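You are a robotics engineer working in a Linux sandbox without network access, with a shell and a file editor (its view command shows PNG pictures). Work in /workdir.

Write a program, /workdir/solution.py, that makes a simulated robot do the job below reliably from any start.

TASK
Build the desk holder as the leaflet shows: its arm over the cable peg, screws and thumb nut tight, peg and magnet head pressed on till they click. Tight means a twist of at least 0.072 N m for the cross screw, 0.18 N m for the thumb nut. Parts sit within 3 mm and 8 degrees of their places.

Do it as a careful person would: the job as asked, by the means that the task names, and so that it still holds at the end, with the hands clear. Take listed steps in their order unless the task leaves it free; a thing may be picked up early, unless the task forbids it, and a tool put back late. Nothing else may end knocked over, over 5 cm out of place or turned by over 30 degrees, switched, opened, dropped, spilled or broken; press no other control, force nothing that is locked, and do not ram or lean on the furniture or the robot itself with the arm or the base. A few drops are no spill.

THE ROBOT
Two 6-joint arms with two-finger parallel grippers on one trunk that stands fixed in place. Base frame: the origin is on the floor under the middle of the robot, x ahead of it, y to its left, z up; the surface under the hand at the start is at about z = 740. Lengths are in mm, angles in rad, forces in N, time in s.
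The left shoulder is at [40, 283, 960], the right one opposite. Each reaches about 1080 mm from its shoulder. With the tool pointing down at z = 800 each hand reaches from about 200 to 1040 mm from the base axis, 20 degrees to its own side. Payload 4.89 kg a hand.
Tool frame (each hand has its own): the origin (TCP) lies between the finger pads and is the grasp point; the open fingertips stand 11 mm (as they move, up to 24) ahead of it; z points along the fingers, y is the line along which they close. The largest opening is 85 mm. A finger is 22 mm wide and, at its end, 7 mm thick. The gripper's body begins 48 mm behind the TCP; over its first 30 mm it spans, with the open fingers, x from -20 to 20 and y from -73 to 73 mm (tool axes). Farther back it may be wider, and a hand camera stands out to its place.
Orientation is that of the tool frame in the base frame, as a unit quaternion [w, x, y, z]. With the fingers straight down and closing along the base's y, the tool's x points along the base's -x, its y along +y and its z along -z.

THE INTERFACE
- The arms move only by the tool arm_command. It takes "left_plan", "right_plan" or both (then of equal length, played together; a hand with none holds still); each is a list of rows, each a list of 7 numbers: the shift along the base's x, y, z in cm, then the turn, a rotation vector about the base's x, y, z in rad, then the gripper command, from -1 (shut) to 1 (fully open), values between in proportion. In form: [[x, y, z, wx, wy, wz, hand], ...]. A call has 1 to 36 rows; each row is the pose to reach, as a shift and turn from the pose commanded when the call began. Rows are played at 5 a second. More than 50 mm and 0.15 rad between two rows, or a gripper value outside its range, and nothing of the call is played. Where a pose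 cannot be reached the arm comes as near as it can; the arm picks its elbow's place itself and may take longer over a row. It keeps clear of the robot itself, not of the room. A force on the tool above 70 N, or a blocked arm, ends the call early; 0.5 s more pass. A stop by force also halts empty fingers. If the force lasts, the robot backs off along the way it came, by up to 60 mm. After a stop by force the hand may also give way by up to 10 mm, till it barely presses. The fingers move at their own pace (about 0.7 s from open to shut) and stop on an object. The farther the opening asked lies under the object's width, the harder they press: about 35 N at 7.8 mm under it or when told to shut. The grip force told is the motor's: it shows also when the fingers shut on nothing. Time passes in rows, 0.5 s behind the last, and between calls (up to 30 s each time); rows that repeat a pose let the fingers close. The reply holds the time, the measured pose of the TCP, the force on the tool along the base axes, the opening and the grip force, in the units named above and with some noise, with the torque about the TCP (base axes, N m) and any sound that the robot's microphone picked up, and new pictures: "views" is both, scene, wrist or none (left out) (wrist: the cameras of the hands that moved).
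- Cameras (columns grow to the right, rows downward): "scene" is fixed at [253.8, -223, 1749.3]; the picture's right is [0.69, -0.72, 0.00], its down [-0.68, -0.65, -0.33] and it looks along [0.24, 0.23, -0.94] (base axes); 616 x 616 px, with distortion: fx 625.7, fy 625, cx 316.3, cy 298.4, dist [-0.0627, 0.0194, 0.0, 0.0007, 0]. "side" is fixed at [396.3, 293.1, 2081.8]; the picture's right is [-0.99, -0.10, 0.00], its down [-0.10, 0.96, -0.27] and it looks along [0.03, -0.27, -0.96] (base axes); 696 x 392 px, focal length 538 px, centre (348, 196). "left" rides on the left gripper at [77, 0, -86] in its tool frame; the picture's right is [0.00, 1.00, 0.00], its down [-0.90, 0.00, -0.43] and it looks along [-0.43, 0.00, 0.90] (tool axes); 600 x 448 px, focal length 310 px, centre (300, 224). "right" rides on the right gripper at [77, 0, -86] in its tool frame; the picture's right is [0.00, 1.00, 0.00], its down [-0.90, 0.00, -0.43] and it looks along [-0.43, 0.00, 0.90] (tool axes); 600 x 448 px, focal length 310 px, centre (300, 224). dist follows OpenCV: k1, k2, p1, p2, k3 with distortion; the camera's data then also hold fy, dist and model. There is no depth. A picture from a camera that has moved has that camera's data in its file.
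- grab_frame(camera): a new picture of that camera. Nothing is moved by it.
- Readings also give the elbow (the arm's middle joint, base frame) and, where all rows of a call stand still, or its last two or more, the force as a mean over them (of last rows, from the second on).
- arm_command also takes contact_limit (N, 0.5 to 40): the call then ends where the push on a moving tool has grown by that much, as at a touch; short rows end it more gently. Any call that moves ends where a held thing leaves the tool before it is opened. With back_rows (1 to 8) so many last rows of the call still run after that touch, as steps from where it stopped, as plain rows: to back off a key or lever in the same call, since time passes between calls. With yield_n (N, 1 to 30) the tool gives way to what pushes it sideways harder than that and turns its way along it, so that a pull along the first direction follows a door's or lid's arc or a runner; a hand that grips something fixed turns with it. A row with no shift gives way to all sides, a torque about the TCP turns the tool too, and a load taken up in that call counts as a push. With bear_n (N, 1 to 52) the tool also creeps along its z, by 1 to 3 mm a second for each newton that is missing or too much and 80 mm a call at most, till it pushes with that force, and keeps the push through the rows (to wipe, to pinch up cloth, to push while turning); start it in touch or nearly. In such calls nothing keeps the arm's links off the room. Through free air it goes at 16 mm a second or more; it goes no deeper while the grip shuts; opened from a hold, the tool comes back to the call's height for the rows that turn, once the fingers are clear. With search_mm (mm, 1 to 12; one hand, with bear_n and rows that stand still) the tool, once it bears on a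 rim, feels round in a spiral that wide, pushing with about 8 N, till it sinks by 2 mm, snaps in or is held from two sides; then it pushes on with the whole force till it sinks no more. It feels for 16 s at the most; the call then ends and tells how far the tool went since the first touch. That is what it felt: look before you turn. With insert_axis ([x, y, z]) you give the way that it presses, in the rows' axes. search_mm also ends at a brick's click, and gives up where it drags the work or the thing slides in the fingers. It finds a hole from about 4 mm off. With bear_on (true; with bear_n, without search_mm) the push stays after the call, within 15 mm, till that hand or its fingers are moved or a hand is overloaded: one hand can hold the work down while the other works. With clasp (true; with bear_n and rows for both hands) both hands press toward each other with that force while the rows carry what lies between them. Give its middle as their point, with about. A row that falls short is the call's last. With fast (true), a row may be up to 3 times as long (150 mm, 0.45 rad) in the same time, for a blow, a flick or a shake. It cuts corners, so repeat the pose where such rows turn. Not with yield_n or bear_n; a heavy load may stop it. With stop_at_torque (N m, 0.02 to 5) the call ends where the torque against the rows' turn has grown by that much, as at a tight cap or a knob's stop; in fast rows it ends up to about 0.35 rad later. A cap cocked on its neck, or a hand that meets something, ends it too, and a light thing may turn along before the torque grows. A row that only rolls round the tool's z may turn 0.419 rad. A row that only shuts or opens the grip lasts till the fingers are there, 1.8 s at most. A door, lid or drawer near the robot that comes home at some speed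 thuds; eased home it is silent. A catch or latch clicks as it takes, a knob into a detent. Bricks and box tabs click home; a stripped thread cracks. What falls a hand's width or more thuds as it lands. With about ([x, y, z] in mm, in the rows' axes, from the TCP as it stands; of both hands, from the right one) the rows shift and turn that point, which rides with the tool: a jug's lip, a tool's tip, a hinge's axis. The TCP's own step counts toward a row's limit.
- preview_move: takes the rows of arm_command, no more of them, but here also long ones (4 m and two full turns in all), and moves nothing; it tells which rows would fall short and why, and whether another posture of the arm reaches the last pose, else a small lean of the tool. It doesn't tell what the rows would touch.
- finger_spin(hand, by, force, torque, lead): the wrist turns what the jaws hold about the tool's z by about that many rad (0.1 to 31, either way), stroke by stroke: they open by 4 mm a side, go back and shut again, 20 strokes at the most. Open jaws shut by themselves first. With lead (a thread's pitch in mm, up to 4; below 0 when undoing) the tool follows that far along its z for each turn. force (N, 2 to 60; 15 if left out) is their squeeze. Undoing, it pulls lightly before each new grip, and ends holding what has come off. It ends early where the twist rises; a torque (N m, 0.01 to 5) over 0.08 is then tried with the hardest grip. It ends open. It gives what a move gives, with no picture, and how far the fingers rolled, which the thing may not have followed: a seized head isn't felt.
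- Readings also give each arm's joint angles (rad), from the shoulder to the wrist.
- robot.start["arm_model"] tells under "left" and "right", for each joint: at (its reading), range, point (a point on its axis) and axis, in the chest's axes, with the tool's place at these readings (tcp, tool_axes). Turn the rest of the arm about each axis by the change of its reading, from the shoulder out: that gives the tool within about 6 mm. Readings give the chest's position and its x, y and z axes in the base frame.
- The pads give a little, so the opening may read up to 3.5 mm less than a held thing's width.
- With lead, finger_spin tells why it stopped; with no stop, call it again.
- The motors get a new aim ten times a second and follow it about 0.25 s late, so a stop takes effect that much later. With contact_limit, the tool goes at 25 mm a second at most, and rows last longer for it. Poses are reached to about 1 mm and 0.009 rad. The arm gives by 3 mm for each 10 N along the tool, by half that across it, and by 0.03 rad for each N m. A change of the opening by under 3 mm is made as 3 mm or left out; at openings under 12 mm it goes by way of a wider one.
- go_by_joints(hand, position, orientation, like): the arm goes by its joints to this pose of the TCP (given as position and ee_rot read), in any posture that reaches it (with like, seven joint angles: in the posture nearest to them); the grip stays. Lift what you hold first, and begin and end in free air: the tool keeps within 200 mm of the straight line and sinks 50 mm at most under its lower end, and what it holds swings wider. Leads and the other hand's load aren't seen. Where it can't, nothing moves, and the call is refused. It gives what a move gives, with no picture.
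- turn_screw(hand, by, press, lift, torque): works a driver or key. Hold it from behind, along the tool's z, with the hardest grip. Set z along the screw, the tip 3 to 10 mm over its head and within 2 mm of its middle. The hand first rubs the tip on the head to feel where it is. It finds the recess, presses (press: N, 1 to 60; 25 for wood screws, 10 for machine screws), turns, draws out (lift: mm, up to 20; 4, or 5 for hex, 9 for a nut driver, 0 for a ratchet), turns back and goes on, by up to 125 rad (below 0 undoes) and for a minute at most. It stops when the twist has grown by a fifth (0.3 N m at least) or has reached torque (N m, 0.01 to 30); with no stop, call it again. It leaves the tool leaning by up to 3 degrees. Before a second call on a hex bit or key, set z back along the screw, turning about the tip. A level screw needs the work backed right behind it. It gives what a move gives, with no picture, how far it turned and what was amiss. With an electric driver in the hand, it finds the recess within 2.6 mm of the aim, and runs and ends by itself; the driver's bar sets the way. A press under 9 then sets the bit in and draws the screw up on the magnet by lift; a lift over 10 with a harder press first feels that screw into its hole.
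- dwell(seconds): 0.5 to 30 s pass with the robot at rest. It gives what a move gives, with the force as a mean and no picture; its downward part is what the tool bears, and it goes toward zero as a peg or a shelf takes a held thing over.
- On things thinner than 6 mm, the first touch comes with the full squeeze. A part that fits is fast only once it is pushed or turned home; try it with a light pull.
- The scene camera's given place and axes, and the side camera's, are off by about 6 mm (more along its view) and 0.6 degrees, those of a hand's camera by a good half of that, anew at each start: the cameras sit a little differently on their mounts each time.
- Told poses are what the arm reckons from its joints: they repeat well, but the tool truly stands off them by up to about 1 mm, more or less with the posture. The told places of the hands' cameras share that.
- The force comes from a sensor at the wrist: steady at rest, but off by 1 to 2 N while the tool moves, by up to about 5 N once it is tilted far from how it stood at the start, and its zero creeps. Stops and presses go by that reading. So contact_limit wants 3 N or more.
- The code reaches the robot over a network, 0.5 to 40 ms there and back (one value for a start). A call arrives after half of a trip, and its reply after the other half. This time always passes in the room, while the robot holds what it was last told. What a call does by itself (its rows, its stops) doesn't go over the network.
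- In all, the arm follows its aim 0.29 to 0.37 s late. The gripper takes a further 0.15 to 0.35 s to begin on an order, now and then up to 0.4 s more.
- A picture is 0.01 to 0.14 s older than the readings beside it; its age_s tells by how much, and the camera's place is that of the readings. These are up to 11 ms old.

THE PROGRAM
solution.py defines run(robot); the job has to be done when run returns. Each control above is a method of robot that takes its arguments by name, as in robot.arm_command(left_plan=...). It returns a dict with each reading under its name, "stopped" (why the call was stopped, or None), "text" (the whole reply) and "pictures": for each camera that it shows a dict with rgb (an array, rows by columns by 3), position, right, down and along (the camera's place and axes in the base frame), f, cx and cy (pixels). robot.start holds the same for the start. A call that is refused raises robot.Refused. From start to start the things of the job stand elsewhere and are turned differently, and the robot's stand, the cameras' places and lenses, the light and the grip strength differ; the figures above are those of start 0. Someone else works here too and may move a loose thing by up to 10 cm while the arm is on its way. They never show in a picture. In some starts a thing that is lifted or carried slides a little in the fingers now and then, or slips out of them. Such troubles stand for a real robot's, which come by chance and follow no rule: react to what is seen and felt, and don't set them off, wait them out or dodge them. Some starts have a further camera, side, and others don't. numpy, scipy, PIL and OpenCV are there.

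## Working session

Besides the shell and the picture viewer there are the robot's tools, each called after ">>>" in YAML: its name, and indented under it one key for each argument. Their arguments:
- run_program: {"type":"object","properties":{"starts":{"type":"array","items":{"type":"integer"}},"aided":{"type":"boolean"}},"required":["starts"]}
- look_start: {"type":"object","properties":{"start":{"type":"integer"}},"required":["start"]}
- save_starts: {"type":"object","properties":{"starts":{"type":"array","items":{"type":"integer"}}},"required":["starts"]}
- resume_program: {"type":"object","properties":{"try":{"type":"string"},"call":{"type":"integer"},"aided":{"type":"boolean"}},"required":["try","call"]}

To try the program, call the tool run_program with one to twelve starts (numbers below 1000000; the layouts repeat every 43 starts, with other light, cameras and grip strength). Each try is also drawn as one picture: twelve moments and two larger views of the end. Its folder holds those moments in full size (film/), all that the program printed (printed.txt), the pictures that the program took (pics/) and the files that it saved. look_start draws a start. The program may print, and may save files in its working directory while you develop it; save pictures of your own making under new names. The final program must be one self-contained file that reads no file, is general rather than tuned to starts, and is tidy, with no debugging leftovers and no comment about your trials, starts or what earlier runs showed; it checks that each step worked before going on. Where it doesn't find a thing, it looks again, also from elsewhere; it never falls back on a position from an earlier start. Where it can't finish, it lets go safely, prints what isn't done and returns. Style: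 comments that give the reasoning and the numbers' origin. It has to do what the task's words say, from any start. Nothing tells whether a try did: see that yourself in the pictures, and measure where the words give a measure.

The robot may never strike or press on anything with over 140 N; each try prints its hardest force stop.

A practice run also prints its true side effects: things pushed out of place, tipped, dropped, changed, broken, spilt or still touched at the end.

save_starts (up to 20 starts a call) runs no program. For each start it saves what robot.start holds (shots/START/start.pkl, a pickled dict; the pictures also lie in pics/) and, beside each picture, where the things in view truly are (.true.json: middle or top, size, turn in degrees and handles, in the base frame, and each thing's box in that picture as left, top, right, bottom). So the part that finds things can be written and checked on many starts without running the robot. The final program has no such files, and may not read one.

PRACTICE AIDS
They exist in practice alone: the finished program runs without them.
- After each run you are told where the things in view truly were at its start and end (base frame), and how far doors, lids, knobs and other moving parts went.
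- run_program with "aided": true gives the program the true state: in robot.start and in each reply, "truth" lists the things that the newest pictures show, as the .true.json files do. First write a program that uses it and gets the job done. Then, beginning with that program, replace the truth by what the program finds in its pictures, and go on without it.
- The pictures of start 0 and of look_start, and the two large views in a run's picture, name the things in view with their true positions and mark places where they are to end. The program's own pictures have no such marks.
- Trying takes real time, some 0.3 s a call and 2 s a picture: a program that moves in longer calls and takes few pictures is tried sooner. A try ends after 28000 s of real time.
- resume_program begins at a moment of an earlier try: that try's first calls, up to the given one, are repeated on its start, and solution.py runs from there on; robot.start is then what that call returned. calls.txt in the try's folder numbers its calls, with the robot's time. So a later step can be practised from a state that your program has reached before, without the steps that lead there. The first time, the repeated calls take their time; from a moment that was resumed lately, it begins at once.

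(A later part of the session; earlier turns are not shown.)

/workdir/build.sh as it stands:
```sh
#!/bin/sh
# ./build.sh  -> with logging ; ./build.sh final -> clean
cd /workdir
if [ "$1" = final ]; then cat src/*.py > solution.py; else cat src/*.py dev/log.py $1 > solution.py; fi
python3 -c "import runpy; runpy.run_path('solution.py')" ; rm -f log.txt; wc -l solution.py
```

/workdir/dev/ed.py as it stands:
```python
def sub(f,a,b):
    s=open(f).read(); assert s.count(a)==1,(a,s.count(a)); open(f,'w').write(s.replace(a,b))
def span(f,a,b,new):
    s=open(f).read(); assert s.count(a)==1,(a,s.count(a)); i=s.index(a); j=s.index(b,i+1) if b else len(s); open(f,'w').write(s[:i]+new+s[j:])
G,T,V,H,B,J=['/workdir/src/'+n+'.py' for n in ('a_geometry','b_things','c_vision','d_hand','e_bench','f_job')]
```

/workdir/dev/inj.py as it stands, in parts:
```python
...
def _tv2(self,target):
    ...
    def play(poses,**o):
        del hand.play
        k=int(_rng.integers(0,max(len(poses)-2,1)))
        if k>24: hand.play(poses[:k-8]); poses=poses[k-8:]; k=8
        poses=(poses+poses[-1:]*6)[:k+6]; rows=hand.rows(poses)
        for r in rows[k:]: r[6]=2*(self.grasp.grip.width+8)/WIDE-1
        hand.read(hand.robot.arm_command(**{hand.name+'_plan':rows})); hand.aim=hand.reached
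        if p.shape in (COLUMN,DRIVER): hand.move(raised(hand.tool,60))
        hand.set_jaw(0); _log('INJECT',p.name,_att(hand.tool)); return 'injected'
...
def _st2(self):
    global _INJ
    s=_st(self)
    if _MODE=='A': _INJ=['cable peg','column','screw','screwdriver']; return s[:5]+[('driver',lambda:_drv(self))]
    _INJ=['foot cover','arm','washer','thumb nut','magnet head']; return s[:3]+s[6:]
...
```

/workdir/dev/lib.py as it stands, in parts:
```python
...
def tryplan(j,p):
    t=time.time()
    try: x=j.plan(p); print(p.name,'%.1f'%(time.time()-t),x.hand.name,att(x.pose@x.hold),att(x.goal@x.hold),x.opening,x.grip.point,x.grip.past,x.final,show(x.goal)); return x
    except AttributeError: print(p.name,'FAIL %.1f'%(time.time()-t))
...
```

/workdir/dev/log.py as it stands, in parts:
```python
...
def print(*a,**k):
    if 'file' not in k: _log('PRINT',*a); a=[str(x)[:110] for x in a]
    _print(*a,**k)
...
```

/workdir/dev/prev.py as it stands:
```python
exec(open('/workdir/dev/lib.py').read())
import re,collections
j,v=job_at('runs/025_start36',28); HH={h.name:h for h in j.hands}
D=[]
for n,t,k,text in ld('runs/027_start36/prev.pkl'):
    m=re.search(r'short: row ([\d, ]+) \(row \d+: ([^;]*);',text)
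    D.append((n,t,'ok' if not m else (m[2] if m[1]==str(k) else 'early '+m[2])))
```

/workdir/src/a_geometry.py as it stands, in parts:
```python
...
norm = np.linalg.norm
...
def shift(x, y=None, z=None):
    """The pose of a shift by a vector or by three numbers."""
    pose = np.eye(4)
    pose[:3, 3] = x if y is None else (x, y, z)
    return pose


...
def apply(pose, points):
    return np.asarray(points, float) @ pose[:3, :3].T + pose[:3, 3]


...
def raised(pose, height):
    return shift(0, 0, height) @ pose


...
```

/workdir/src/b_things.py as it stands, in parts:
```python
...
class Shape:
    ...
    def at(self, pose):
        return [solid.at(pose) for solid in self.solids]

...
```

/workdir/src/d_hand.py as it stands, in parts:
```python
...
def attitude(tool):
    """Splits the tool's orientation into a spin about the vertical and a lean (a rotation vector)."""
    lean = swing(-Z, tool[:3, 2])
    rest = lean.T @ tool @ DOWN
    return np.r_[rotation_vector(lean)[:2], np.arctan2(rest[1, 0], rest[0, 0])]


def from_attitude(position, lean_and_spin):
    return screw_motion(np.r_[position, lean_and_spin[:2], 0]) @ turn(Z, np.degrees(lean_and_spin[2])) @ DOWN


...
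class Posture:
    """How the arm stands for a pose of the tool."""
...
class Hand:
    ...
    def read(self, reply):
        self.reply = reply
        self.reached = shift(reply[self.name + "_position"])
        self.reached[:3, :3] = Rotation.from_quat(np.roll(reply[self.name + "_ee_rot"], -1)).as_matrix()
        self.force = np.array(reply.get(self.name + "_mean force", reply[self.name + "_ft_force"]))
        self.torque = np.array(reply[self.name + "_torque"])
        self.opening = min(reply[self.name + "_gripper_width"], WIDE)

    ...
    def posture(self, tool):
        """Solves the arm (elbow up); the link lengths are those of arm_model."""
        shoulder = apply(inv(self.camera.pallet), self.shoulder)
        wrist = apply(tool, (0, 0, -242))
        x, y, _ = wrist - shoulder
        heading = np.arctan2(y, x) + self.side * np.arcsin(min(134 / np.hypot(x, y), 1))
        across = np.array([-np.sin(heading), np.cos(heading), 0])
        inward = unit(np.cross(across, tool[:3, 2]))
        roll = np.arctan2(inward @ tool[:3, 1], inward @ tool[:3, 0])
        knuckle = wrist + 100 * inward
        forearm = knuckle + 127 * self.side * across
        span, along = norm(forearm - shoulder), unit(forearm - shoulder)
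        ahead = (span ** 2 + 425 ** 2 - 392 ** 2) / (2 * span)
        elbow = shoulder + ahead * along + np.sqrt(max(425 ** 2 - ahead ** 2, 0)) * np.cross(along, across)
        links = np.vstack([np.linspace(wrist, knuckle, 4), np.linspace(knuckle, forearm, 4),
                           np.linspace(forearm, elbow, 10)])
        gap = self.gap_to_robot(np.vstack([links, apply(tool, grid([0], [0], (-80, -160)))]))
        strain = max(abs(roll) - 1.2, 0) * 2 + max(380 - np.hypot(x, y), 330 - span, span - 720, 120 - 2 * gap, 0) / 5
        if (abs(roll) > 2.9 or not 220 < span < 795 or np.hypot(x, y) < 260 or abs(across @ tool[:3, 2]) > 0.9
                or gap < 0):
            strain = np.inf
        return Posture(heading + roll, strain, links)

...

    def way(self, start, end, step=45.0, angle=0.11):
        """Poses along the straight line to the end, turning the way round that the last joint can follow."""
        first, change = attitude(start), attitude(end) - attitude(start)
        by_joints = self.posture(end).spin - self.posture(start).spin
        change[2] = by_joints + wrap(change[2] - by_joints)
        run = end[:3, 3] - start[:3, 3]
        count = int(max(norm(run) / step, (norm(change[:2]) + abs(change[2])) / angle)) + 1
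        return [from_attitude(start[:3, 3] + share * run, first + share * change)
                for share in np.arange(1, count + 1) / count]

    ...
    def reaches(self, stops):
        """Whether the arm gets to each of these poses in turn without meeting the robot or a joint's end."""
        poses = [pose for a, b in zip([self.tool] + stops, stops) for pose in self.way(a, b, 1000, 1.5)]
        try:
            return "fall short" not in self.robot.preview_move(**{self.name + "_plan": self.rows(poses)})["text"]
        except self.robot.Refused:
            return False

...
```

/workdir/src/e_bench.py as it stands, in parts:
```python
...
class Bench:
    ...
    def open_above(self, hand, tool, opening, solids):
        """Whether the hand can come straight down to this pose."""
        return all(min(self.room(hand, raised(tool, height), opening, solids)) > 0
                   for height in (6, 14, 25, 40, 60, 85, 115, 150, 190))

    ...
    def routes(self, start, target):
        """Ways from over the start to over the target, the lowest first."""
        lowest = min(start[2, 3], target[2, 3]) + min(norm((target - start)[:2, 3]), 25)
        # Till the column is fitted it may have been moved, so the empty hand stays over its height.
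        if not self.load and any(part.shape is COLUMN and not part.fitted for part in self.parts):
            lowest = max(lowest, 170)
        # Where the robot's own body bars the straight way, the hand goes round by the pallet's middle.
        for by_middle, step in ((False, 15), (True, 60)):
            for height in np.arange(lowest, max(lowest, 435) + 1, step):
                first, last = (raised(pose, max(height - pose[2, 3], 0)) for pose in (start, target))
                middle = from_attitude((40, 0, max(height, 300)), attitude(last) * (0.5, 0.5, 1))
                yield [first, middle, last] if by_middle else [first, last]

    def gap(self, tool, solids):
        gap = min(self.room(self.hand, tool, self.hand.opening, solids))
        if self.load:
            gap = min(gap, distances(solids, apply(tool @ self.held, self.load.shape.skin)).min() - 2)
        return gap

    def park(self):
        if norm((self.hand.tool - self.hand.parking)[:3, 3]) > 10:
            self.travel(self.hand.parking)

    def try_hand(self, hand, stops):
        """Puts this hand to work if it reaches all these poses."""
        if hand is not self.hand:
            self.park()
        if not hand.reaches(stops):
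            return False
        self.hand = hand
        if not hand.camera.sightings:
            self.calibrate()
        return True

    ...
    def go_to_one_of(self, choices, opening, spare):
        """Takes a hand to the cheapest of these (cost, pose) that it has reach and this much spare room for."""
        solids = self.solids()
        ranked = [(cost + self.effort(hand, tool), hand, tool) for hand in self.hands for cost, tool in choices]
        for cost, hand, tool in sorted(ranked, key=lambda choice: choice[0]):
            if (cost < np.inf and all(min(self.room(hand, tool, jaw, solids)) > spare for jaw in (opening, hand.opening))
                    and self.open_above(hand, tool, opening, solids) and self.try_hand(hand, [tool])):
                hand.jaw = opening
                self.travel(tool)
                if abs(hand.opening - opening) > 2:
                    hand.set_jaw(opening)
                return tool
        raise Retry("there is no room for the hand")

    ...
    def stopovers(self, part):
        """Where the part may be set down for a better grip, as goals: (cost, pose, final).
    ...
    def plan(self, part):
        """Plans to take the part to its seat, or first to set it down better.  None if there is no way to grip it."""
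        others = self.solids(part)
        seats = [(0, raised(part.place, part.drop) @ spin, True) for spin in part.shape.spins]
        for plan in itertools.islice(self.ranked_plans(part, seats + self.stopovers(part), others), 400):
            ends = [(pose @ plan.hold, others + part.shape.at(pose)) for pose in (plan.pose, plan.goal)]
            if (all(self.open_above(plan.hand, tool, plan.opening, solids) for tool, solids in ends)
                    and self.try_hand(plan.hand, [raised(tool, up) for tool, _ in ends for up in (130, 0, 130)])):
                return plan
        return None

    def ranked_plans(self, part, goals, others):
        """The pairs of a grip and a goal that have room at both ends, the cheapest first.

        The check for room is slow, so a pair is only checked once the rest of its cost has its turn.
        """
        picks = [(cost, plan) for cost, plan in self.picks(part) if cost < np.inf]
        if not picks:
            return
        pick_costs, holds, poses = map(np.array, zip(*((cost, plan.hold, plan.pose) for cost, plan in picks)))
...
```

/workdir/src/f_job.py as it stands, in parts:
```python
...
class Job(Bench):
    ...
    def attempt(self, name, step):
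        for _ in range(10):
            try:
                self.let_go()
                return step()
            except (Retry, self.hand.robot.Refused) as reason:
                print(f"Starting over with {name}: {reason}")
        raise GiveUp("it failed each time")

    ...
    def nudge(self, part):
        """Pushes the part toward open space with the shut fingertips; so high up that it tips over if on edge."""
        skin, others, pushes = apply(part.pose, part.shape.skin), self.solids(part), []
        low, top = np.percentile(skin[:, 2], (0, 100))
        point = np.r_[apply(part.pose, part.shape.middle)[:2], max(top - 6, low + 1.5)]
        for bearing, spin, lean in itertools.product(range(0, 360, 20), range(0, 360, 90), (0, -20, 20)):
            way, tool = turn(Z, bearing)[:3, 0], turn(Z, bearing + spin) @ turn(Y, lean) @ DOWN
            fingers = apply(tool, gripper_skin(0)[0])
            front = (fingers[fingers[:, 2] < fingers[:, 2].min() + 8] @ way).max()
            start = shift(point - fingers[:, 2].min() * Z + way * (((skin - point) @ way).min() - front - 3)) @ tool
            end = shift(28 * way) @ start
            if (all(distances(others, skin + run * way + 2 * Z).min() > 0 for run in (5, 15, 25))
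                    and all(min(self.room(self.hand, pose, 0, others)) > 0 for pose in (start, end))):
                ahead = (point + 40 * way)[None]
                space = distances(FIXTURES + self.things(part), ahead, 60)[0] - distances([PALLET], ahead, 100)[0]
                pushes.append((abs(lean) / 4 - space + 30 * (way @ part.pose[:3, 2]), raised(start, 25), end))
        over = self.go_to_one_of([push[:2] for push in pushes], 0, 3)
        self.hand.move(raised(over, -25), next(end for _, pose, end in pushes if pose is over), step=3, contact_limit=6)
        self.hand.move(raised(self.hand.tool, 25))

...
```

```bash
cd /workdir && python3 - <<'E'
exec(open('/workdir/dev/ed.py').read())
span(H,'        gap = self.gap_to_robot(','    def way(self','''        gap = self.gap_to_robot(links, apply(tool, [(0, 0, -160), (0, 0, -80), (50, 0, -100)]))
        strain = max(abs(roll) - 1.2, 0) * 2 + max(380 - np.hypot(x, y), 330 - span, span - 720, 120 - 2 * gap, 0) / 5
        if abs(roll) > 2.9 or not 160 < span < 795 or abs(across @ tool[:3, 2]) > 0.9 or gap < 0:
            strain = np.inf
        return Posture(heading + roll, strain, links)

    def gap_to_robot(self, links, body):
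        """How far these points in the arm's links and the gripper's body keep from where preview_move begins to
        refuse them: near the other arm's shoulder, the arm's own one, and the plate that carries both."""
        x, y, z = apply(self.camera.pallet, np.vstack([links, body])).T
        other = norm([x - 150 + 0.2 * np.maximum(z - 960, 0), y + 333 * self.side, np.minimum(z - 960, 0)], axis=0) - 145
        own = norm(apply(self.camera.pallet, body[0]) - self.shoulder) - 230
        plate = np.hypot(np.maximum(x - 141, 0), np.maximum(z - 786, 0)) - 97
        return min(other.min(), own, plate.min())

''')
span(B,'        # Where the robot\'s own body bars','    def gap(self','''        for by_middle, step in ((False, 15), (True, 60)):
            for height in np.arange(lowest, max(lowest, 435) + 1, step):
                first, last = (raised(pose, max(height - pose[2, 3], 0)) for pose in (start, target))
                yield [first, *self.detour(first, last), last] if by_middle else [first, last]

    @staticmethod
    def detour(start, target):
        """Where the robot's own body bars the straight way, the hand goes by the pallet's middle and turns there."""
        return [from_attitude((60, 0, max(pose[2, 3], 300)), attitude(pose)) for pose in (start, target)]

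''')
span(B,'    def try_hand','        self.hand = hand\n','''    def try_hand(self, hand, tool, rise=0):
        """Puts this hand to work if it can come down to this pose from so far above."""
        if hand is not self.hand:
            self.park()
        stops = [raised(tool, rise), tool]
        if not (hand.reaches(stops) or hand.reaches(self.detour(hand.tool, stops[0]) + stops)):
            return False
''')
sub(B,'self.try_hand(hand, [tool])','self.try_hand(hand, tool)')
span(B,'        for plan in itertools.islice(self.ranked_plans','    def ranked_plans','''        barred = []     # hands, each with a pose that it can't get to; poses much like it aren't tried again
        for plan in self.ranked_plans(part, seats + self.stopovers(part), others):
            ends = [(pose @ plan.hold, pose) for pose in (plan.pose, plan.goal)]
            if any(hand is plan.hand and norm((tool - other) * (1, 1, 1, 0.01)) < 0.1
                   for tool, _ in ends for hand, other in barred):
                continue
            for tool, pose in ends:
                if not (self.open_above(plan.hand, tool, plan.opening, others + part.shape.at(pose))
                        and self.try_hand(plan.hand, tool, rise=130)):
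                    barred.append((plan.hand, tool))
                    break
            else:
                return plan
            if len(barred) > 60:
                break
        return None

''')
span(J,'            front = (fingers[','            end = shift(28','''            front = (fingers[fingers[:, 2] < fingers[:, 2].min() + 8] @ way).max()
            back = ((skin - point) @ way)[np.abs((skin - point) @ np.cross(Z, way)) < 15].min()
            start = shift(point - fingers[:, 2].min() * Z + way * (back - front - 3)) @ tool
''')
sub(J,'30 * (way @ part.pose[:3, 2])','200 * (way @ part.pose[:3, 2])')
E
cat > /tmp/t9.py <<'E'
exec(open('/workdir/dev/prev.py').read())
print(collections.Counter((r[:24],bool(HH[n].posture(t).strain<np.inf)) for n,t,r in D))
exec(open('/workdir/dev/prev.py').read().replace('027','026'))
print(collections.Counter((r[:24],bool(HH[n].posture(t).strain<np.inf)) for n,t,r in D if n=='left'))
tryplan(j,j.cover)
E
python3 /tmp/t9.py; f(){ echo "== $1"; grep -E "INJECT|inspect|=====|plan |PRINT|measure" runs/025_start$1/log.txt | sed -n "/$2/,\$p" | sed 's/-> plan //; s/Starting over with//' | cut -c1-${4:-150} | head -$3; };  f 12 "sliding the foot" 38; f 17 "pressing in" 26
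```

```text
Counter({('the arm would meet the o', False): 465, ('ok', True): 270, ('ok', False): 76, ('joint 3 at its end (1 is', False): 58, ('joint 6 at its end (1 is', False): 48, ('the arm would meet the o', True): 17, ('joint 6 at its end (1 is', True): 11, ('early joint 6 at its end', False): 9, ('early joint 3 at its end', False): 8, ('early joint 6 at its end', True): 4})
Counter({('ok', True): 389, ('the arm would meet the r', False): 240, ('joint 6 at its end (1 is', False): 65, ('ok', False): 40, ('joint 6 at its end (1 is', True): 16, ('the arm would meet the r', True): 10, ('early joint 6 at its end', False): 5, ('early joint 6 at its end', True): 1})
foot cover 1.3 right [-153 227 28 lean -5 24 spin -168] [-133 118 28 lean 13 22 spin 150] 49 (-24, 0, 9) 2.5 False (-120.0 110.0 0.0 t0 y-30)
== 12
  147 ===== sliding the foot cover on #120 cpu 24
  154 inspect [foot cover] -> mid(-126.9 86.6 7.0 t0.0 y82.7) s0.74 v23 true(-126 87 7 t0)
  154 plan [foot cover] right pick[-122 128 28 lean -25 3 spin 83] put[65 42 37 lean -25 -0 spin 90] open49 grip(33, 0, 9)/2.5 final=1 v23
  182 INJECT foot cover [-80 110 178 lean -25 2 spin 84]
  182 PRINT  sliding the foot cover on: injected
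  189 inspect [foot cover] -> None v26 true(-123 98 7 t0)
  198 inspect [foot cover] -> mid(-124.1 97.6 7.0 t0.0 y91.1) s0.81 v28 true(-123 98 7 t0)
  198 plan [foot cover] right pick[-125 139 28 lean -25 -0 spin 91] put[65 42 37 lean -25 -0 spin 90] open49 grip(33, 0, 9)/2.5 final=1 v28
  261 measure [foot cover] -> 0.52 [fit(65.4 0.6 9.5 t0.1 y90.3) s0.83 m600 fit(65.6 0.5 9.7 t0.8 y90.3) s0.84 m609] v32 true(66 1 16 t0)
  261 ===== setting the arm on #195 cpu 50
  267 inspect [arm] -> mid(75.1 -129.8 21.0 t0.0 y-0.0) s0.67 v34 true(76 -130 21 t0)
  267 plan [arm] right pick[101 -130 33 lean 0 0 spin -0] put[65 1 139 lean 0 0 spin 0] open38 grip(0, 0, 5)/4 final=1 v34
  286 INJECT arm [71 -21 183 lean 0 -0 spin 0]
  286 PRINT  setting the arm on: injected
  292 inspect [arm] -> None v37 true(105 -150 17 t25)
  309 inspect [arm] -> mid(103.8 -150.3 17.3 t28.1 y-2.0) s0.64 v39 true(105 -150 17 t25)
  309 plan [arm] -> None v39
  320 PRINT  setting the arm on: there is no room to grip the arm
  326 inspect [arm] -> mid(114.3 -146.3 13.1 t0.3 y9.0) s0.64 v41 true(115 -146 13 t0)
  326 plan [arm] right pick[139 -142 26 lean 0 -0 spin 9] put[65 1 139 lean 0 0 spin 0] open38 grip(0, 0, 5)/4 final=1 v41
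  364 measure [arm] -> -0.95 [fit(65.8 0.7 113.7 t1.0 y1.0) s0.63 m551 fit(66.2 0.5 114.3 t2.7 y0.5) s0.69 m641] v45 true(40 0 126 t3)
  364 ===== setting the washer on #279 cpu 71
  373 inspect [washer] -> mid(-39.6 -129.9 10.0 t0.0 y0.0) s0.80 v47 true(-39 -130 10 t0)
  390 plan [washer] left pick[-40 -130 32 lean 0 0 spin 15] put[65 0 150 lean 0 0 spin 15] open36 grip(0, 0, 2)/2.2 final=1 v51
  408 INJECT washer [5 -74 183 lean -0 -0 spin 15]
  408 PRINT  setting the washer on: injected
  414 inspect [washer] -> None v54 true(-41 -134 10 t0)
  422 inspect [washer] -> mid(-42.1 -132.8 10.0 t0.0 y-0.0) s0.86 v56 true(-41 -133 10 t0)
  422 plan [washer] left pick[-42 -133 32 lean 0 0 spin 15] put[65 0 150 lean 0 0 spin 15] open36 grip(0, 0, 2)/2.2 final=1 v56
  439 PRINT  setting the washer on: stopped in row 12 (left hand): the held thing left the tool; the commanded pose is now the measured one
  445 inspect [washer] -> None v59 true(-7 -92 2 t0)
  452 inspect [washer] -> mid(-7.8 -91.1 2.0 t0.0 y-0.0) s0.83 v61 true(-7 -91 2 t0)
  452 plan [washer] left pick[-8 -91 25 lean 0 0 spin 75] put[65 0 151 lean 0 0 spin 30] open36 grip(0, 0, 2)/1.2 final=1 v61
  487 measure [washer] -> 0.92 [fit(65.2 0.9 124.9 t0.2 y0.7) s0.73 m203 fit(65.1 1.0 125.3 t2.8 y0.7) s0.78 m228] v65 true(65 -0 127 t4)
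  487 ===== screwing the thumb nut tight #400 cpu 81
  493 inspect [thumb nut] -> mid(-139.0 -207.1 7.0 t0.0 y0.1) s0.62 v67 true(-138 -207 7 t0)
  493 plan [thumb nut] left pick[-139 -207 27 lean 0 0 spin -120] put[65 1 155 lean 0 0 spin -104] open41 grip(0, 0, 9)/6 final=1 v67
  515 INJECT thumb nut [66 1 176 lean -0 -0 spin -104]
== 17
   30 ===== pressing in the cable peg #36 cpu 16
   50 inspect [cable peg] -> mid(-88.7 178.5 12.0 t0.0 y-0.0) s0.77 v11 true(-89 178 12 t0)
   50 plan [cable peg] right pick[-89 179 33 lean 0 0 spin 120] put[12 -0 35 lean 0 0 spin 105] open34 grip(0, 0, 15)/7 final=1 v11
   70 PRINT  pressing in the cable peg: stopped in row 14 (right hand): the held thing left the tool; the commanded pose is now the measured one
   78 measure [cable peg] -> inf [fit(12.2 0.4 -3.3 t0.0 y-0.1) s0.08 m-88 fit(12.7 0.7 -3.7 t0.4 y-0.1) s0.07 m-89] v14 true(-3 25 21 t0)
   85 inspect [cable peg] -> None v16 true(-3 25 21 t0)
   92 inspect [cable peg] -> mid(-2.9 25.6 21.0 t0.0 y-0.0) s0.68 v18 true(-3 25 21 t0)
   92 plan [cable peg] right pick[-3 26 42 lean 0 0 spin -0] put[12 0 35 lean 0 0 spin -0] open34 grip(0, 0, 15)/7 final=1 v18
  142 measure [cable peg] -> 0.48 [fit(11.9 0.0 2.5 t0.2 y0.1) s0.79 m422 fit(11.9 0.1 2.5 t0.7 y0.1) s0.80 m425] v22 true(12 0 14 t0)
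  142 ===== setting the column in its pocket #119 cpu 26
  149 inspect [column] -> mid(131.0 119.2 63.0 t0.0 y2.1) s0.71 v24 true(131 119 63 t0)
  149 plan [column] right pick[131 119 101 lean 0 0 spin 2] put[65 0 110 lean 0 0 spin 0] open32 grip(0, 0, 92)/16 final=1 v24
  190 measure [column] -> -0.15 [fit(64.8 0.3 8.9 t0.1 y0.4) s0.74 m844 fit(64.7 0.3 8.9 t0.1 y0.4) s0.74 m847] v28 true(65 0 72 t0)
  190 ===== sliding the foot cover on #158 cpu 34
  197 inspect [foot cover] -> mid(-105.8 102.3 7.0 t0.0 y158.8) s0.80 v30 true(-106 102 7 t0)
  197 plan [foot cover] right pick[-147 118 27 lean -7 -17 spin -21] put[65 -44 36 lean 18 0 spin 90] open49 grip(33, 0, 9)/2.5 final=1 v30
  219 PRINT  sliding the foot cover on: row 1 steps farther than a row can; nothing moved
  226 inspect [foot cover] -> None v33 true(-151 51 17 t90)
  236 inspect [foot cover] -> mid(-151.4 51.7 17.5 t90.0 y42.2) s0.64 v35 true(-151 51 17 t90)
  236 plan [foot cover] -> None v35
  248 PRINT  sliding the foot cover on: there is no room to grip the foot cover
  264 inspect [foot cover] -> mid(-134.8 32.5 7.0 t180.0 y-138.6) s0.66 v41 true(-135 32 7 t180)
  264 plan [foot cover] right pick[-128 38 26 lean -30 34 spin 41] put[-111 14 52 lean 39 22 spin 120] open49 grip(0, 0, 9)/2.5 final=0 v41
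  308 inspect [foot cover] -> mid(-119.9 29.9 43.5 t90.1 y16.3) s0.65 v45 true(-120 30 43 t90)
  308 plan [foot cover] right pick[-129 46 58 lean -30 -18 spin -60] put[-113 18 25 lean 48 27 spin -60] open49 grip(0, 0, 9)/2.5 final=0 v45
  357 inspect [foot cover] -> mid(-119.3 30.0 7.0 t0.0 y-59.5) s0.78 v49 true(-119 30 7 t0)
```

```bash
cd /workdir && python3 - <<'E'
s=open('dev/inj.py').read()
s=s.replace("    if _MODE=='A'","    if type(_MODE) is list:\n        _INJ=[p.name for p in self.parts]*any(abs(t['centre'][0]-x)<1.5 for t in self.hand.robot.start['truth'] if t['name']=='flanged column' for x in _MODE); return s\n    if _MODE=='A'")
s=s.replace("        if k>24: hand.play(poses[:k-8]); poses=poses[k-8:]; k=8","        if k>24:\n            if (r:=hand.play(poses[:k-8])): return r\n            poses=poses[k-8:]; k=8")
open('dev/inj.py','w').write(s)
E
echo "_MODE=[372,459,380,644]" > /tmp/m.py; ./build.sh "dev/inj.py /tmp/m.py"
```

```text
2003 solution.py
```

>>> run_program:
  starts: [12,13,14,15,17,36,11,25,5,6]
  aided: true

```text
start 12: the program ran to its end; ended at 1913 s after 1229 calls; force stops 0; side effects: none; picture: runs/028_start12/film.png
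truly, at the start (base frame, mm): flanged column middle [372.0, -58.0, 815.0], turned 69.0 degrees; foot cover middle [308.0, 7.0, 759.0], turned -97.0 degrees; holder arm middle [510.0, -210.0, 773.0], turned -90.0 degrees; nylon washer middle [395.0, -210.0, 762.0], turned -90.0 degrees; cross screw middle [415.0, 90.0, 771.0], turned -90.0 degrees; cross screw middle [415.0, 40.0, 771.0], turned -90.0 degrees; thumb nut middle [296.0, -287.0, 759.0], turned 160.0 degrees; magnet head middle [362.0, -323.0, 761.0], turned 110.0 degrees; cable peg middle [311.0, 124.0, 764.0], turned -17.0 degrees; cross screwdriver middle [453.0, 179.0, 854.0], turned 81.0 degrees; green-sealed box middle [548.0, 385.0, 807.0], turned -90.0 degrees; red-sealed box middle [606.0, 383.0, 807.0], turned -90.0 degrees; desk holder leaflet middle [709.0, -44.0, 873.0], turned -90.0 degrees; blue-sealed box middle [664.0, 385.0, 807.0], turned -90.0 degrees; orange-sealed box middle [722.0, 383.0, 807.0], turned -90.0 degrees; weighted base middle [475.0, -80.0, 758.0], turned -90.0 degrees
truly, at the end (base frame, mm): flanged column middle [500.0, -80.0, 824.0], turned 89.0 degrees; foot cover middle [500.0, -80.0, 768.0], turned -91.0 degrees; holder arm middle [550.0, -211.0, 764.0], turned 77.0 degrees; nylon washer middle [395.0, -210.0, 762.0], turned -90.0 degrees; thumb nut middle [296.0, -287.0, 759.0], turned 160.0 degrees; magnet head middle [362.0, -323.0, 761.0], turned 110.0 degrees; cable peg middle [447.0, -80.0, 766.0], turned -137.0 degrees; export carton back bottom flap middle [546.0, 635.0, 751.0], turned to 0.0 degrees (shut 90.0, open 0.0); green-sealed box middle [548.0, 385.0, 807.0], turned -90.0 degrees; export carton left bottom flap middle [550.0, 815.0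, 748.0], turned to 0.0 degrees (shut 90.0, open 0.0); export carton back wall middle [660.0, 635.0, 751.0], turned to 178.0 degrees (shut 90.0, open 0.0); red-sealed box middle [606.0, 383.0, 807.0], turned -90.0 degrees
truly, parts that move: export carton back bottom flap turns from 90 (shut) to 0 (open) degrees: 0 at the start, 0 to 0 on the way, 0 at the end; export carton right bottom flap turns from 90 (shut) to 0 (open) degrees: -0 at the start, -0 to -0 on the way, -0 at the end; export carton left bottom flap turns from 90 (shut) to 0 (open) degrees: 0 at the start, 0 to 0 on the way, 0 at the end; export carton back wall turns from 90 (shut) to 0 (open) degrees: 178 at the start, 178 to 178 on the way, 178 at the end; export carton right wall turns from 90 (shut) to 0 (open) degrees: 2 at the start, 2 to 2 on the way, 2 at the end; export carton front bottom flap turns from 90 (shut) to 0 (open) degrees: 0 at the start, 0 to 0 on the way, 0 at the end
Stopped at setting the arm on: the arm was not found.  Not done: setting the arm on, setting the was

start 13: the program ran to its end; ended at 41 s after 49 calls; force stops 0; side effects: none; picture: runs/028_start13/film.png
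truly, at the start (base frame, mm): flanged column middle [459.0, 184.0, 815.0], turned 8.0 degrees; foot cover middle [392.0, 302.0, 759.0], turned -143.0 degrees; holder arm middle [610.0, -10.0, 773.0], turned -90.0 degrees; nylon washer middle [495.0, -10.0, 762.0], turned -90.0 degrees; cross screw middle [515.0, 290.0, 771.0], turned -90.0 degrees; cross screw middle [515.0, 240.0, 771.0], turned -90.0 degrees; thumb nut middle [674.0, -146.0, 759.0], turned 65.0 degrees; magnet head middle [444.0, -175.0, 761.0], turned -178.0 degrees; cable peg middle [663.0, 159.0, 764.0], turned -25.0 degrees; cross screwdriver middle [553.0, 378.0, 854.0], turned 81.0 degrees; green-sealed box middle [648.0, 585.0, 807.0], turned -90.0 degrees; red-sealed box middle [706.0, 583.0, 807.0], turned -90.0 degrees; weighted base middle [575.0, 120.0, 758.0], turned -90.0 degrees; blue-sealed box middle [764.0, 585.0, 807.0], turned -90.0 degrees; desk holder pallet middle [535.0, 120.0, 781.0], turned -90.0 degrees; desk holder leaflet middle [863.0, 146.0, 873.0], turned -83.0 degrees
truly, at the end (base frame, mm): flanged column middle [459.0, 184.0, 815.0], turned 8.0 degrees; foot cover middle [392.0, 302.0, 759.0], turned -143.0 degrees; holder arm middle [610.0, -10.0, 773.0], turned -90.0 degrees; nylon washer middle [495.0, -10.0, 762.0], turned -90.0 degrees; cross screw middle [515.0, 290.0, 771.0], turned -90.0 degrees; cross screw middle [515.0, 240.0, 771.0], turned -90.0 degrees; thumb nut middle [674.0, -146.0, 759.0], turned 65.0 degrees; magnet head middle [444.0, -175.0, 761.0], turned -178.0 degrees; cable peg middle [663.0, 159.0, 764.0], turned -25.0 degrees; green-sealed box middle [648.0, 585.0, 807.0], turned -90.0 degrees; cross screwdriver middle [553.0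, 378.0, 854.0], turned 81.0 degrees; red-sealed box middle [706.0, 583.0, 807.0], turned -90.0 degrees; blue-sealed box middle [764.0, 585.0, 807.0], turned -90.0 degrees
Stopped at finding the parts: the labels on the pallet were not found.  Not done: finding the parts,

start 14: the program ran to its end; ended at 2353 s after 1175 calls; force stops 0; side effects: none; picture: runs/028_start14/film.png
truly, at the start (base frame, mm): flanged column middle [380.0, -79.0, 815.0], turned 26.0 degrees; foot cover middle [384.0, 142.0, 759.0], turned -152.0 degrees; holder arm middle [610.0, -210.0, 773.0], turned -90.0 degrees; nylon washer middle [495.0, -210.0, 762.0], turned -90.0 degrees; cross screw middle [515.0, 90.0, 771.0], turned -90.0 degrees; cross screw middle [515.0, 40.0, 771.0], turned -90.0 degrees; thumb nut middle [439.0, -262.0, 759.0], turned -141.0 degrees; magnet head middle [564.0, -306.0, 761.0], turned -66.0 degrees; cable peg middle [412.0, -348.0, 764.0], turned 59.0 degrees; cross screwdriver middle [553.0, 179.0, 854.0], turned 81.0 degrees; desk holder leaflet middle [831.0, -3.0, 873.0], turned -93.0 degrees; weighted base middle [575.0, -80.0, 758.0], turned -90.0 degrees; desk holder pallet middle [535.0, -80.0, 781.0], turned -90.0 degrees; green-sealed box middle [648.0, 385.0, 807.0], turned -90.0 degrees; red-sealed box middle [706.0, 383.0, 807.0], turned -90.0 degrees; blue-sealed box middle [764.0, 385.0, 807.0], turned -90.0 degrees
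truly, at the end (base frame, mm): flanged column middle [601.0, -80.0, 824.0], turned 90.0 degrees; foot cover middle [384.0, 142.0, 759.0], turned -152.0 degrees; holder arm middle [610.0, -210.0, 773.0], turned -90.0 degrees; nylon washer middle [495.0, -210.0, 762.0], turned -90.0 degrees; cross screw middle [600.0, -109.0, 767.0], turned -71.0 degrees; cross screw middle [600.0, -51.0, 767.0], turned -77.0 degrees; thumb nut middle [439.0, -262.0, 759.0], turned -141.0 degrees; magnet head middle [564.0, -306.0, 761.0], turned -66.0 degrees; cable peg middle [547.0, -79.0, 766.0], turned 52.0 degrees; cross screwdriver middle [561.0, 174.0, 854.0], turned 27.0 degrees; green-sealed box middle [648.0, 385.0, 807.0], turned -90.0 degrees; red-sealed box middle [706.0, 383.0, 807.0], turned -90.0 degrees; blue-sealed box middle [764.0, 385.0, 807.0], turned -90.0 degrees; desk holder leaflet middle [831.0, -3.0, 873.0], turned -93.0 degrees; weighted base middle [575.0, -80.0, 758.0], turned -90.0 degrees; desk holder pallet middle [535.0, -80.0, 781.0], turned -90.0 degrees
truly, parts that move: export carton back bottom flap turns from 90 (shut) to 0 (open) degrees: 0 at the start, 0 to 0 on the way, 0 at the end; export carton right bottom flap turns from 90 (shut) to 0 (open) degrees: -0 at the start, -0 to -0 on the way, -0 at the end; export carton front bottom flap turns from 90 (shut) to 0 (open) degrees: 0 at the start, 0 to 0 on the way, 0 at the end
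Stopped at tightening the screws: it failed each time.  Not done: tightening the screws, sliding the

start 15: the program ran to its end; ended at 2228 s after 1427 calls; force stops 0; side effects: none; picture: runs/028_start15/film.png
truly, at the start (base frame, mm): flanged column middle [644.0, 43.0, 815.0], turned -108.0 degrees; foot cover middle [441.0, 116.0, 759.0], turned 100.0 degrees; holder arm middle [610.0, -210.0, 773.0], turned -90.0 degrees; nylon washer middle [495.0, -210.0, 762.0], turned -90.0 degrees; cross screw middle [515.0, 90.0, 771.0], turned -90.0 degrees; cross screw middle [515.0, 40.0, 771.0], turned -90.0 degrees; thumb nut middle [393.0, -221.0, 759.0], turned 2.0 degrees; magnet head middle [564.0, -348.0, 761.0], turned -86.0 degrees; cable peg middle [656.0, -252.0, 764.0], turned -104.0 degrees; cross screwdriver middle [553.0, 179.0, 854.0], turned 81.0 degrees; green-sealed box middle [648.0, 385.0, 807.0], turned -90.0 degrees; red-sealed box middle [706.0, 383.0, 807.0], turned -90.0 degrees; blue-sealed box middle [764.0, 385.0, 807.0], turned -90.0 degrees; orange-sealed box middle [822.0, 383.0, 807.0], turned -90.0 degrees; ribbed foam stand middle [735.0, 385.0, 757.0], turned -90.0 degrees; weighted base middle [575.0, -80.0, 758.0], turned -90.0 degrees
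truly, at the end (base frame, mm): flanged column middle [600.0, -79.0, 824.0], turned -90.0 degrees; foot cover middle [600.0, -80.0, 768.0], turned 91.0 degrees; holder arm middle [575.0, -79.0, 879.0], turned -90.0 degrees; nylon washer middle [601.0, -79.0, 878.0], turned -49.0 degrees; thumb nut middle [600.0, -79.0, 887.0], turned 93.0 degrees; magnet head middle [548.0, -79.0, 892.0], turned -72.0 degrees; cable peg middle [547.0, -80.0, 766.0], turned -110.0 degrees; export carton back bottom flap middle [646.0, 635.0, 751.0], turned to 0.0 degrees (shut 90.0, open 0.0); green-sealed box middle [648.0, 385.0, 807.0], turned -90.0 degrees; export carton front bottom flap middle [646.0, 785.0, 742.0], turned to 0.0 degrees (shut 90.0, open 0.0)
truly, parts that move: export carton back bottom flap turns from 90 (shut) to 0 (open) degrees: 0 at the start, 0 to 0 on the way, 0 at the end; export carton right bottom flap turns from 90 (shut) to 0 (open) degrees: -0 at the start, -0 to -0 on the way, -0 at the end; export carton front bottom flap turns from 90 (shut) to 0 (open) degrees: 0 at the start, 0 to 0 on the way, 0 at the end
The desk holder is built.

start 17: the program ran to its end; ended at 1716 s after 910 calls; force stops 0; side effects: none; picture: runs/028_start17/film.png
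truly, at the start (base frame, mm): flanged column middle [616.0, 139.0, 815.0], turned -88.0 degrees; foot cover middle [379.0, 122.0, 759.0], turned -21.0 degrees; holder arm middle [560.0, -110.0, 773.0], turned -90.0 degrees; nylon washer middle [445.0, -110.0, 762.0], turned -90.0 degrees; cross screw middle [465.0, 190.0, 771.0], turned -90.0 degrees; cross screw middle [465.0, 140.0, 771.0], turned -90.0 degrees; thumb nut middle [379.0, 25.0, 759.0], turned -61.0 degrees; magnet head middle [460.0, -276.0, 761.0], turned 128.0 degrees; cable peg middle [396.0, 198.0, 764.0], turned 54.0 degrees; cross screwdriver middle [503.0, 278.0, 854.0], turned 81.0 degrees; green-sealed box middle [598.0, 485.0, 807.0], turned -90.0 degrees; red-sealed box middle [656.0, 483.0, 807.0], turned -90.0 degrees; blue-sealed box middle [714.0, 485.0, 807.0], turned -90.0 degrees; desk holder leaflet middle [779.0, -61.0, 873.0], turned -95.0 degrees; weighted base middle [525.0, 20.0, 758.0], turned -90.0 degrees; orange-sealed box middle [772.0, 483.0, 807.0], turned -90.0 degrees
truly, at the end (base frame, mm): flanged column middle [550.0, 20.0, 824.0], turned -90.0 degrees; foot cover middle [550.0, 20.0, 768.0], turned 90.0 degrees; holder arm middle [524.0, 20.0, 879.0], turned -90.0 degrees; nylon washer middle [550.0, 20.0, 878.0], turned -84.0 degrees; cross screw middle [550.0, -9.0, 763.0], turned 12.0 degrees; cross screw middle [550.0, 49.0, 763.0], turned 109.0 degrees; thumb nut middle [550.0, 20.0, 887.0], turned -87.0 degrees; magnet head middle [498.0, 20.0, 892.0], turned -177.0 degrees; cable peg middle [497.0, 20.0, 766.0], turned 39.0 degrees; green-sealed box middle [598.0, 485.0, 807.0], turned -90.0 degrees; red-sealed box middle [656.0, 483.0, 807.0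], turned -90.0 degrees; export carton back bottom flap middle [596.0, 735.0, 751.0], turned to 0.0 degrees (shut 90.0, open 0.0); export carton right bottom flap middle [600.0, 705.0, 744.0], turned to -0.0 degrees (shut 90.0, open 0.0); blue-sealed box middle [714.0, 485.0, 807.0], turned -90.0 degrees; cross screwdriver middle [506.0, 280.0, 854.0], turned 124.0 degrees
truly, parts that move: export carton back bottom flap turns from 90 (shut) to 0 (open) degrees: 0 at the start, 0 to 0 on the way, 0 at the end; export carton right bottom flap turns from 90 (shut) to 0 (open) degrees: -0 at the start, -0 to -0 on the way, -0 at the end
The desk holder is built.

start 36: the program ran to its end; ended at 1355 s after 688 calls; force stops 0; side effects: none; picture: runs/028_start36/film.png
truly, at the start (base frame, mm): flanged column middle [325.0, 229.0, 815.0], turned -84.0 degrees; foot cover middle [247.0, 350.0, 759.0], turned 12.0 degrees; holder arm middle [460.0, -10.0, 773.0], turned -90.0 degrees; nylon washer middle [345.0, -10.0, 762.0], turned -90.0 degrees; cross screw middle [365.0, 290.0, 771.0], turned -90.0 degrees; cross screw middle [365.0, 240.0, 771.0], turned -90.0 degrees; thumb nut middle [552.0, 120.0, 753.0], turned -96.0 degrees; magnet head middle [541.0, -149.0, 761.0], turned 18.0 degrees; cable peg middle [302.0, -82.0, 764.0], turned -169.0 degrees; cross screwdriver middle [403.0, 378.0, 854.0], turned 81.0 degrees; desk holder leaflet middle [708.0, 95.0, 873.0], turned -86.0 degrees; green-sealed box middle [498.0, 585.0, 807.0], turned -90.0 degrees; red-sealed box middle [556.0, 583.0, 807.0], turned -90.0 degrees; weighted base middle [425.0, 120.0, 758.0], turned -90.0 degrees; blue-sealed box middle [614.0,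 585.0, 807.0], turned -90.0 degrees; desk holder pallet middle [385.0, 120.0, 781.0], turned -90.0 degrees
truly, at the end (base frame, mm): flanged column middle [450.0, 120.0, 824.0], turned -89.0 degrees; foot cover middle [450.0, 120.0, 768.0], turned -90.0 degrees; holder arm middle [425.0, 120.0, 879.0], turned -90.0 degrees; nylon washer middle [450.0, 119.0, 878.0], turned -90.0 degrees; thumb nut middle [450.0, 120.0, 887.0], turned 93.0 degrees; magnet head middle [398.0, 120.0, 892.0], turned 19.0 degrees; cable peg middle [397.0, 120.0, 766.0], turned -169.0 degrees; green-sealed box middle [498.0, 585.0, 807.0], turned -90.0 degrees; red-sealed box middle [556.0, 583.0, 807.0], turned -90.0 degrees; blue-sealed box middle [614.0, 585.0, 807.0], turned -90.0 degrees; cross screwdriver middle [406.0, 377.0, 854.0], turned 111.0 degrees; orange-sealed box middle [672.0, 583.0, 807.0], turned -90.0 degrees; ribbed foam stand middle [585.0, 585.0, 757.0], turned -90.0 degrees
truly, parts that move: export carton back bottom flap turns from 90 (shut) to 0 (open) degrees: 0 at the start, 0 to 0 on the way, 0 at the end; export carton right bottom flap turns from 90 (shut) to 0 (open) degrees: -0 at the start, -0 to -0 on the way, -0 at the end
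The desk holder is built.

start 11: the program ran to its end; ended at 467 s after 408 calls; force stops 1, the hardest at 100 N; side effects: none; picture: runs/028_start11/film.png
truly, at the start (base frame, mm): flanged column middle [605.0, 246.0, 815.0], turned -45.0 degrees; foot cover middle [326.0, 305.0, 759.0], turned -91.0 degrees; holder arm middle [560.0, -60.0, 773.0], turned -90.0 degrees; nylon washer middle [445.0, -60.0, 762.0], turned -90.0 degrees; cross screw middle [465.0, 190.0, 771.0], turned -90.0 degrees; thumb nut middle [620.0, 95.0, 759.0], turned -21.0 degrees; magnet head middle [376.0, -222.0, 761.0], turned 28.0 degrees; cable peg middle [449.0, -18.0, 764.0], turned -156.0 degrees; red-sealed box middle [656.0, 533.0, 807.0], turned -90.0 degrees; green-sealed box middle [598.0, 535.0, 807.0], turned -90.0 degrees; blue-sealed box middle [714.0, 535.0, 807.0], turned -90.0 degrees; cross screwdriver middle [503.0, 328.0, 854.0], turned 81.0 degrees; orange-sealed box middle [772.0, 533.0, 807.0], turned -90.0 degrees; ribbed foam stand middle [685.0, 535.0, 757.0], turned -90.0 degrees; desk holder leaflet middle [793.0, 179.0, 873.0], turned -94.0 degrees; weighted base middle [525.0, 70.0, 758.0], turned -90.0 degrees
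truly, at the end (base frame, mm): flanged column middle [547.0, -120.0, 824.0], turned -92.0 degrees; foot cover middle [330.0, 122.0, 759.0], turned -92.0 degrees; holder arm middle [553.0, -250.0, 773.0], turned -92.0 degrees; nylon washer middle [439.0, -246.0, 762.0], turned -92.0 degrees; cross screw middle [547.0, -148.0, 767.0], turned -110.0 degrees; cross screw middle [548.0, -90.0, 767.0], turned -77.0 degrees; thumb nut middle [618.0, -96.0, 759.0], turned -23.0 degrees; magnet head middle [365.0, -406.0, 761.0], turned 27.0 degrees; cable peg middle [494.0, -119.0, 766.0], turned -158.0 degrees; cross screwdriver middle [490.0, 254.0, 759.0], turned 92.0 degrees; green-sealed box middle [598.0, 535.0, 807.0], turned -90.0 degrees; red-sealed box middle [656.0, 533.0, 807.0], turned -90.0 degrees; blue-sealed box middle [714.0, 535.0, 807.0], turned -90.0 degrees; desk holder leaflet middle [793.0, 179.0, 873.0], turned -94.0 degrees; ribbed foam stand middle [685.0, 535.0, 757.0], turned -90.0 degrees; orange-sealed box middle [772.0, 533.0, 807.0], turned -90.0 degrees
truly, parts that move: export carton right bottom flap turns from 90 (shut) to 0 (open) degrees: -0 at the start, -0 to -0 on the way, -0 at the end; export carton back bottom flap turns from 90 (shut) to 0 (open) degrees: 0 at the start, 0 to 0 on the way, 0 at the end
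Stopped at tightening the screws: it failed each time.  Not done: tightening the screws, sliding the

start 25: the program ran to its end; ended at 1317 s after 673 calls; force stops 0; side effects: none; picture: runs/028_start25/film.png
truly, at the start (base frame, mm): flanged column middle [529.0, 245.0, 815.0], turned -29.0 degrees; foot cover middle [350.0, 247.0, 759.0], turned 108.0 degrees; holder arm middle [510.0, -110.0, 773.0], turned -90.0 degrees; nylon washer middle [395.0, -110.0, 762.0], turned -90.0 degrees; cross screw middle [415.0, 190.0, 771.0], turned -90.0 degrees; cross screw middle [415.0, 140.0, 771.0], turned -90.0 degrees; thumb nut middle [607.0, -35.0, 753.0], turned -89.0 degrees; magnet head middle [581.0, -260.0, 761.0], turned 2.0 degrees; cable peg middle [382.0, 39.0, 764.0], turned -45.0 degrees; cross screwdriver middle [453.0, 278.0, 854.0], turned 81.0 degrees; green-sealed box middle [548.0, 485.0, 807.0], turned -90.0 degrees; red-sealed box middle [606.0, 483.0, 807.0], turned -90.0 degrees; blue-sealed box middle [664.0, 485.0, 807.0], turned -90.0 degrees; orange-sealed box middle [722.0, 483.0, 807.0], turned -90.0 degrees; ribbed foam stand middle [635.0, 485.0, 757.0], turned -90.0 degrees; weighted base middle [475.0, 20.0, 758.0], turned -90.0 degrees
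truly, at the end (base frame, mm): flanged column middle [500.0, 21.0, 824.0], turned -90.0 degrees; foot cover middle [499.0, 21.0, 768.0], turned 90.0 degrees; holder arm middle [474.0, 20.0, 879.0], turned -90.0 degrees; nylon washer middle [500.0, 20.0, 878.0], turned -90.0 degrees; cross screw middle [500.0, -9.0, 763.0], turned 8.0 degrees; cross screw middle [500.0, 49.0, 763.0], turned 136.0 degrees; thumb nut middle [500.0, 21.0, 887.0], turned -97.0 degrees; magnet head middle [448.0, 20.0, 892.0], turned 3.0 degrees; cable peg middle [447.0, 20.0, 766.0], turned -45.0 degrees; green-sealed box middle [548.0, 485.0, 807.0], turned -90.0 degrees; red-sealed box middle [606.0, 483.0, 807.0], turned -90.0 degrees; export carton back bottom flap middle [546.0, 735.0, 751.0], turned to 0.0 degrees (shut 90.0, open 0.0); export carton right bottom flap middle [550.0, 705.0, 744.0], turned to -0.0 degrees (shut 90.0, open 0.0); blue-sealed box middle [664.0, 485.0, 807.0], turned -90.0 degrees; export carton right wall middle [660.0, 705.0, 744.0], turned to 2.0 degrees (shut 90.0, open 0.0); export carton back wall middle [660.0, 735.0, 751.0], turned to 178.0 degrees (shut 90.0, open 0.0)
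truly, parts that move: export carton back bottom flap turns from 90 (shut) to 0 (open) degrees: 0 at the start, 0 to 0 on the way, 0 at the end; export carton right bottom flap turns from 90 (shut) to 0 (open) degrees: -0 at the start, -0 to -0 on the way, -0 at the end; export carton right wall turns from 90 (shut) to 0 (open) degrees: 2 at the start, 2 to 2 on the way, 2 at the end; export carton back wall turns from 90 (shut) to 0 (open) degrees: 178 at the start, 178 to 178 on the way, 178 at the end
The desk holder is built.

start 5: the program ran to its end; ended at 1350 s after 695 calls; force stops 0; side effects: none; picture: runs/028_start5/film.png
truly, at the start (base frame, mm): flanged column middle [613.0, 139.0, 815.0], turned -75.0 degrees; foot cover middle [395.0, 287.0, 759.0], turned -107.0 degrees; holder arm middle [560.0, -60.0, 773.0], turned -90.0 degrees; nylon washer middle [445.0, -60.0, 762.0], turned -90.0 degrees; cross screw middle [465.0, 240.0, 771.0], turned -90.0 degrees; cross screw middle [465.0, 190.0, 771.0], turned -90.0 degrees; thumb nut middle [421.0, 167.0, 759.0], turned 110.0 degrees; magnet head middle [405.0, 89.0, 761.0], turned 83.0 degrees; cable peg middle [346.0, -73.0, 764.0], turned -36.0 degrees; red-sealed box middle [656.0, 533.0, 807.0], turned -90.0 degrees; green-sealed box middle [598.0, 535.0, 807.0], turned -90.0 degrees; blue-sealed box middle [714.0, 535.0, 807.0], turned -90.0 degrees; cross screwdriver middle [503.0, 328.0, 854.0], turned 81.0 degrees; orange-sealed box middle [772.0, 533.0, 807.0], turned -90.0 degrees; ribbed foam stand middle [685.0, 535.0, 757.0], turned -90.0 degrees; weighted base middle [525.0, 70.0, 758.0], turned -90.0 degrees
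truly, at the end (base frame, mm): flanged column middle [550.0, 70.0, 824.0], turned -90.0 degrees; foot cover middle [549.0, 69.0, 768.0], turned -90.0 degrees; holder arm middle [524.0, 70.0, 879.0], turned -91.0 degrees; nylon washer middle [550.0, 69.0, 878.0], turned -159.0 degrees; thumb nut middle [550.0, 70.0, 887.0], turned 85.0 degrees; magnet head middle [498.0, 70.0, 892.0], turned 86.0 degrees; cable peg middle [497.0, 70.0, 766.0], turned -35.0 degrees; green-sealed box middle [598.0, 535.0, 807.0], turned -90.0 degrees; red-sealed box middle [656.0, 533.0, 807.0], turned -90.0 degrees; cross screwdriver middle [507.0, 329.0, 854.0], turned 124.0 degrees; export carton right bottom flap middle [600.0, 755.0, 744.0], turned to -0.0 degrees (shut 90.0, open 0.0); blue-sealed box middle [714.0, 535.0, 807.0], turned -90.0 degrees; export carton back bottom flap middle [596.0, 785.0, 751.0], turned to 0.0 degrees (shut 90.0, open 0.0); ribbed foam stand middle [685.0, 535.0, 757.0], turned -90.0 degrees
truly, parts that move: export carton right bottom flap turns from 90 (shut) to 0 (open) degrees: -0 at the start, -0 to -0 on the way, -0 at the end; export carton back bottom flap turns from 90 (shut) to 0 (open) degrees: 0 at the start, 0 to 0 on the way, 0 at the end
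The desk holder is built.

start 6: the program ran to its end; ended at 1731 s after 893 calls; force stops 0; side effects: none; picture: runs/028_start6/film.png
truly, at the start (base frame, mm): flanged column middle [666.0, 211.0, 815.0], turned -5.0 degrees; foot cover middle [470.0, 73.0, 759.0], turned 86.0 degrees; holder arm middle [660.0, -110.0, 773.0], turned -90.0 degrees; nylon washer middle [545.0, -110.0, 762.0], turned -90.0 degrees; cross screw middle [565.0, 190.0, 771.0], turned -90.0 degrees; cross screw middle [565.0, 140.0, 771.0], turned -90.0 degrees; thumb nut middle [678.0, -185.0, 759.0], turned 36.0 degrees; magnet head middle [729.0, -277.0, 761.0], turned 49.0 degrees; cable peg middle [612.0, -278.0, 764.0], turned 137.0 degrees; cross screwdriver middle [603.0, 278.0, 854.0], turned 81.0 degrees; weighted base middle [625.0, 20.0, 758.0], turned -90.0 degrees; desk holder pallet middle [585.0, 20.0, 781.0], turned -90.0 degrees; desk holder leaflet middle [903.0, 95.0, 873.0], turned -91.0 degrees; green-sealed box middle [698.0, 485.0, 807.0], turned -90.0 degrees; red-sealed box middle [756.0, 483.0, 807.0], turned -90.0 degrees; blue-sealed box middle [814.0, 485.0, 807.0], turned -90.0 degrees
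truly, at the end (base frame, mm): flanged column middle [650.0, 20.0, 824.0], turned 90.0 degrees; foot cover middle [650.0, 20.0, 768.0], turned -90.0 degrees; holder arm middle [625.0, 20.0, 879.0], turned -90.0 degrees; nylon washer middle [650.0, 20.0, 878.0], turned -90.0 degrees; cross screw middle [650.0, -9.0, 763.0], turned 28.0 degrees; thumb nut middle [650.0, 20.0, 887.0], turned 24.0 degrees; magnet head middle [598.0, 20.0, 892.0], turned 49.0 degrees; cable peg middle [597.0, 20.0, 766.0], turned 176.0 degrees; green-sealed box middle [698.0, 485.0, 807.0], turned -90.0 degrees
The desk holder is built.
```

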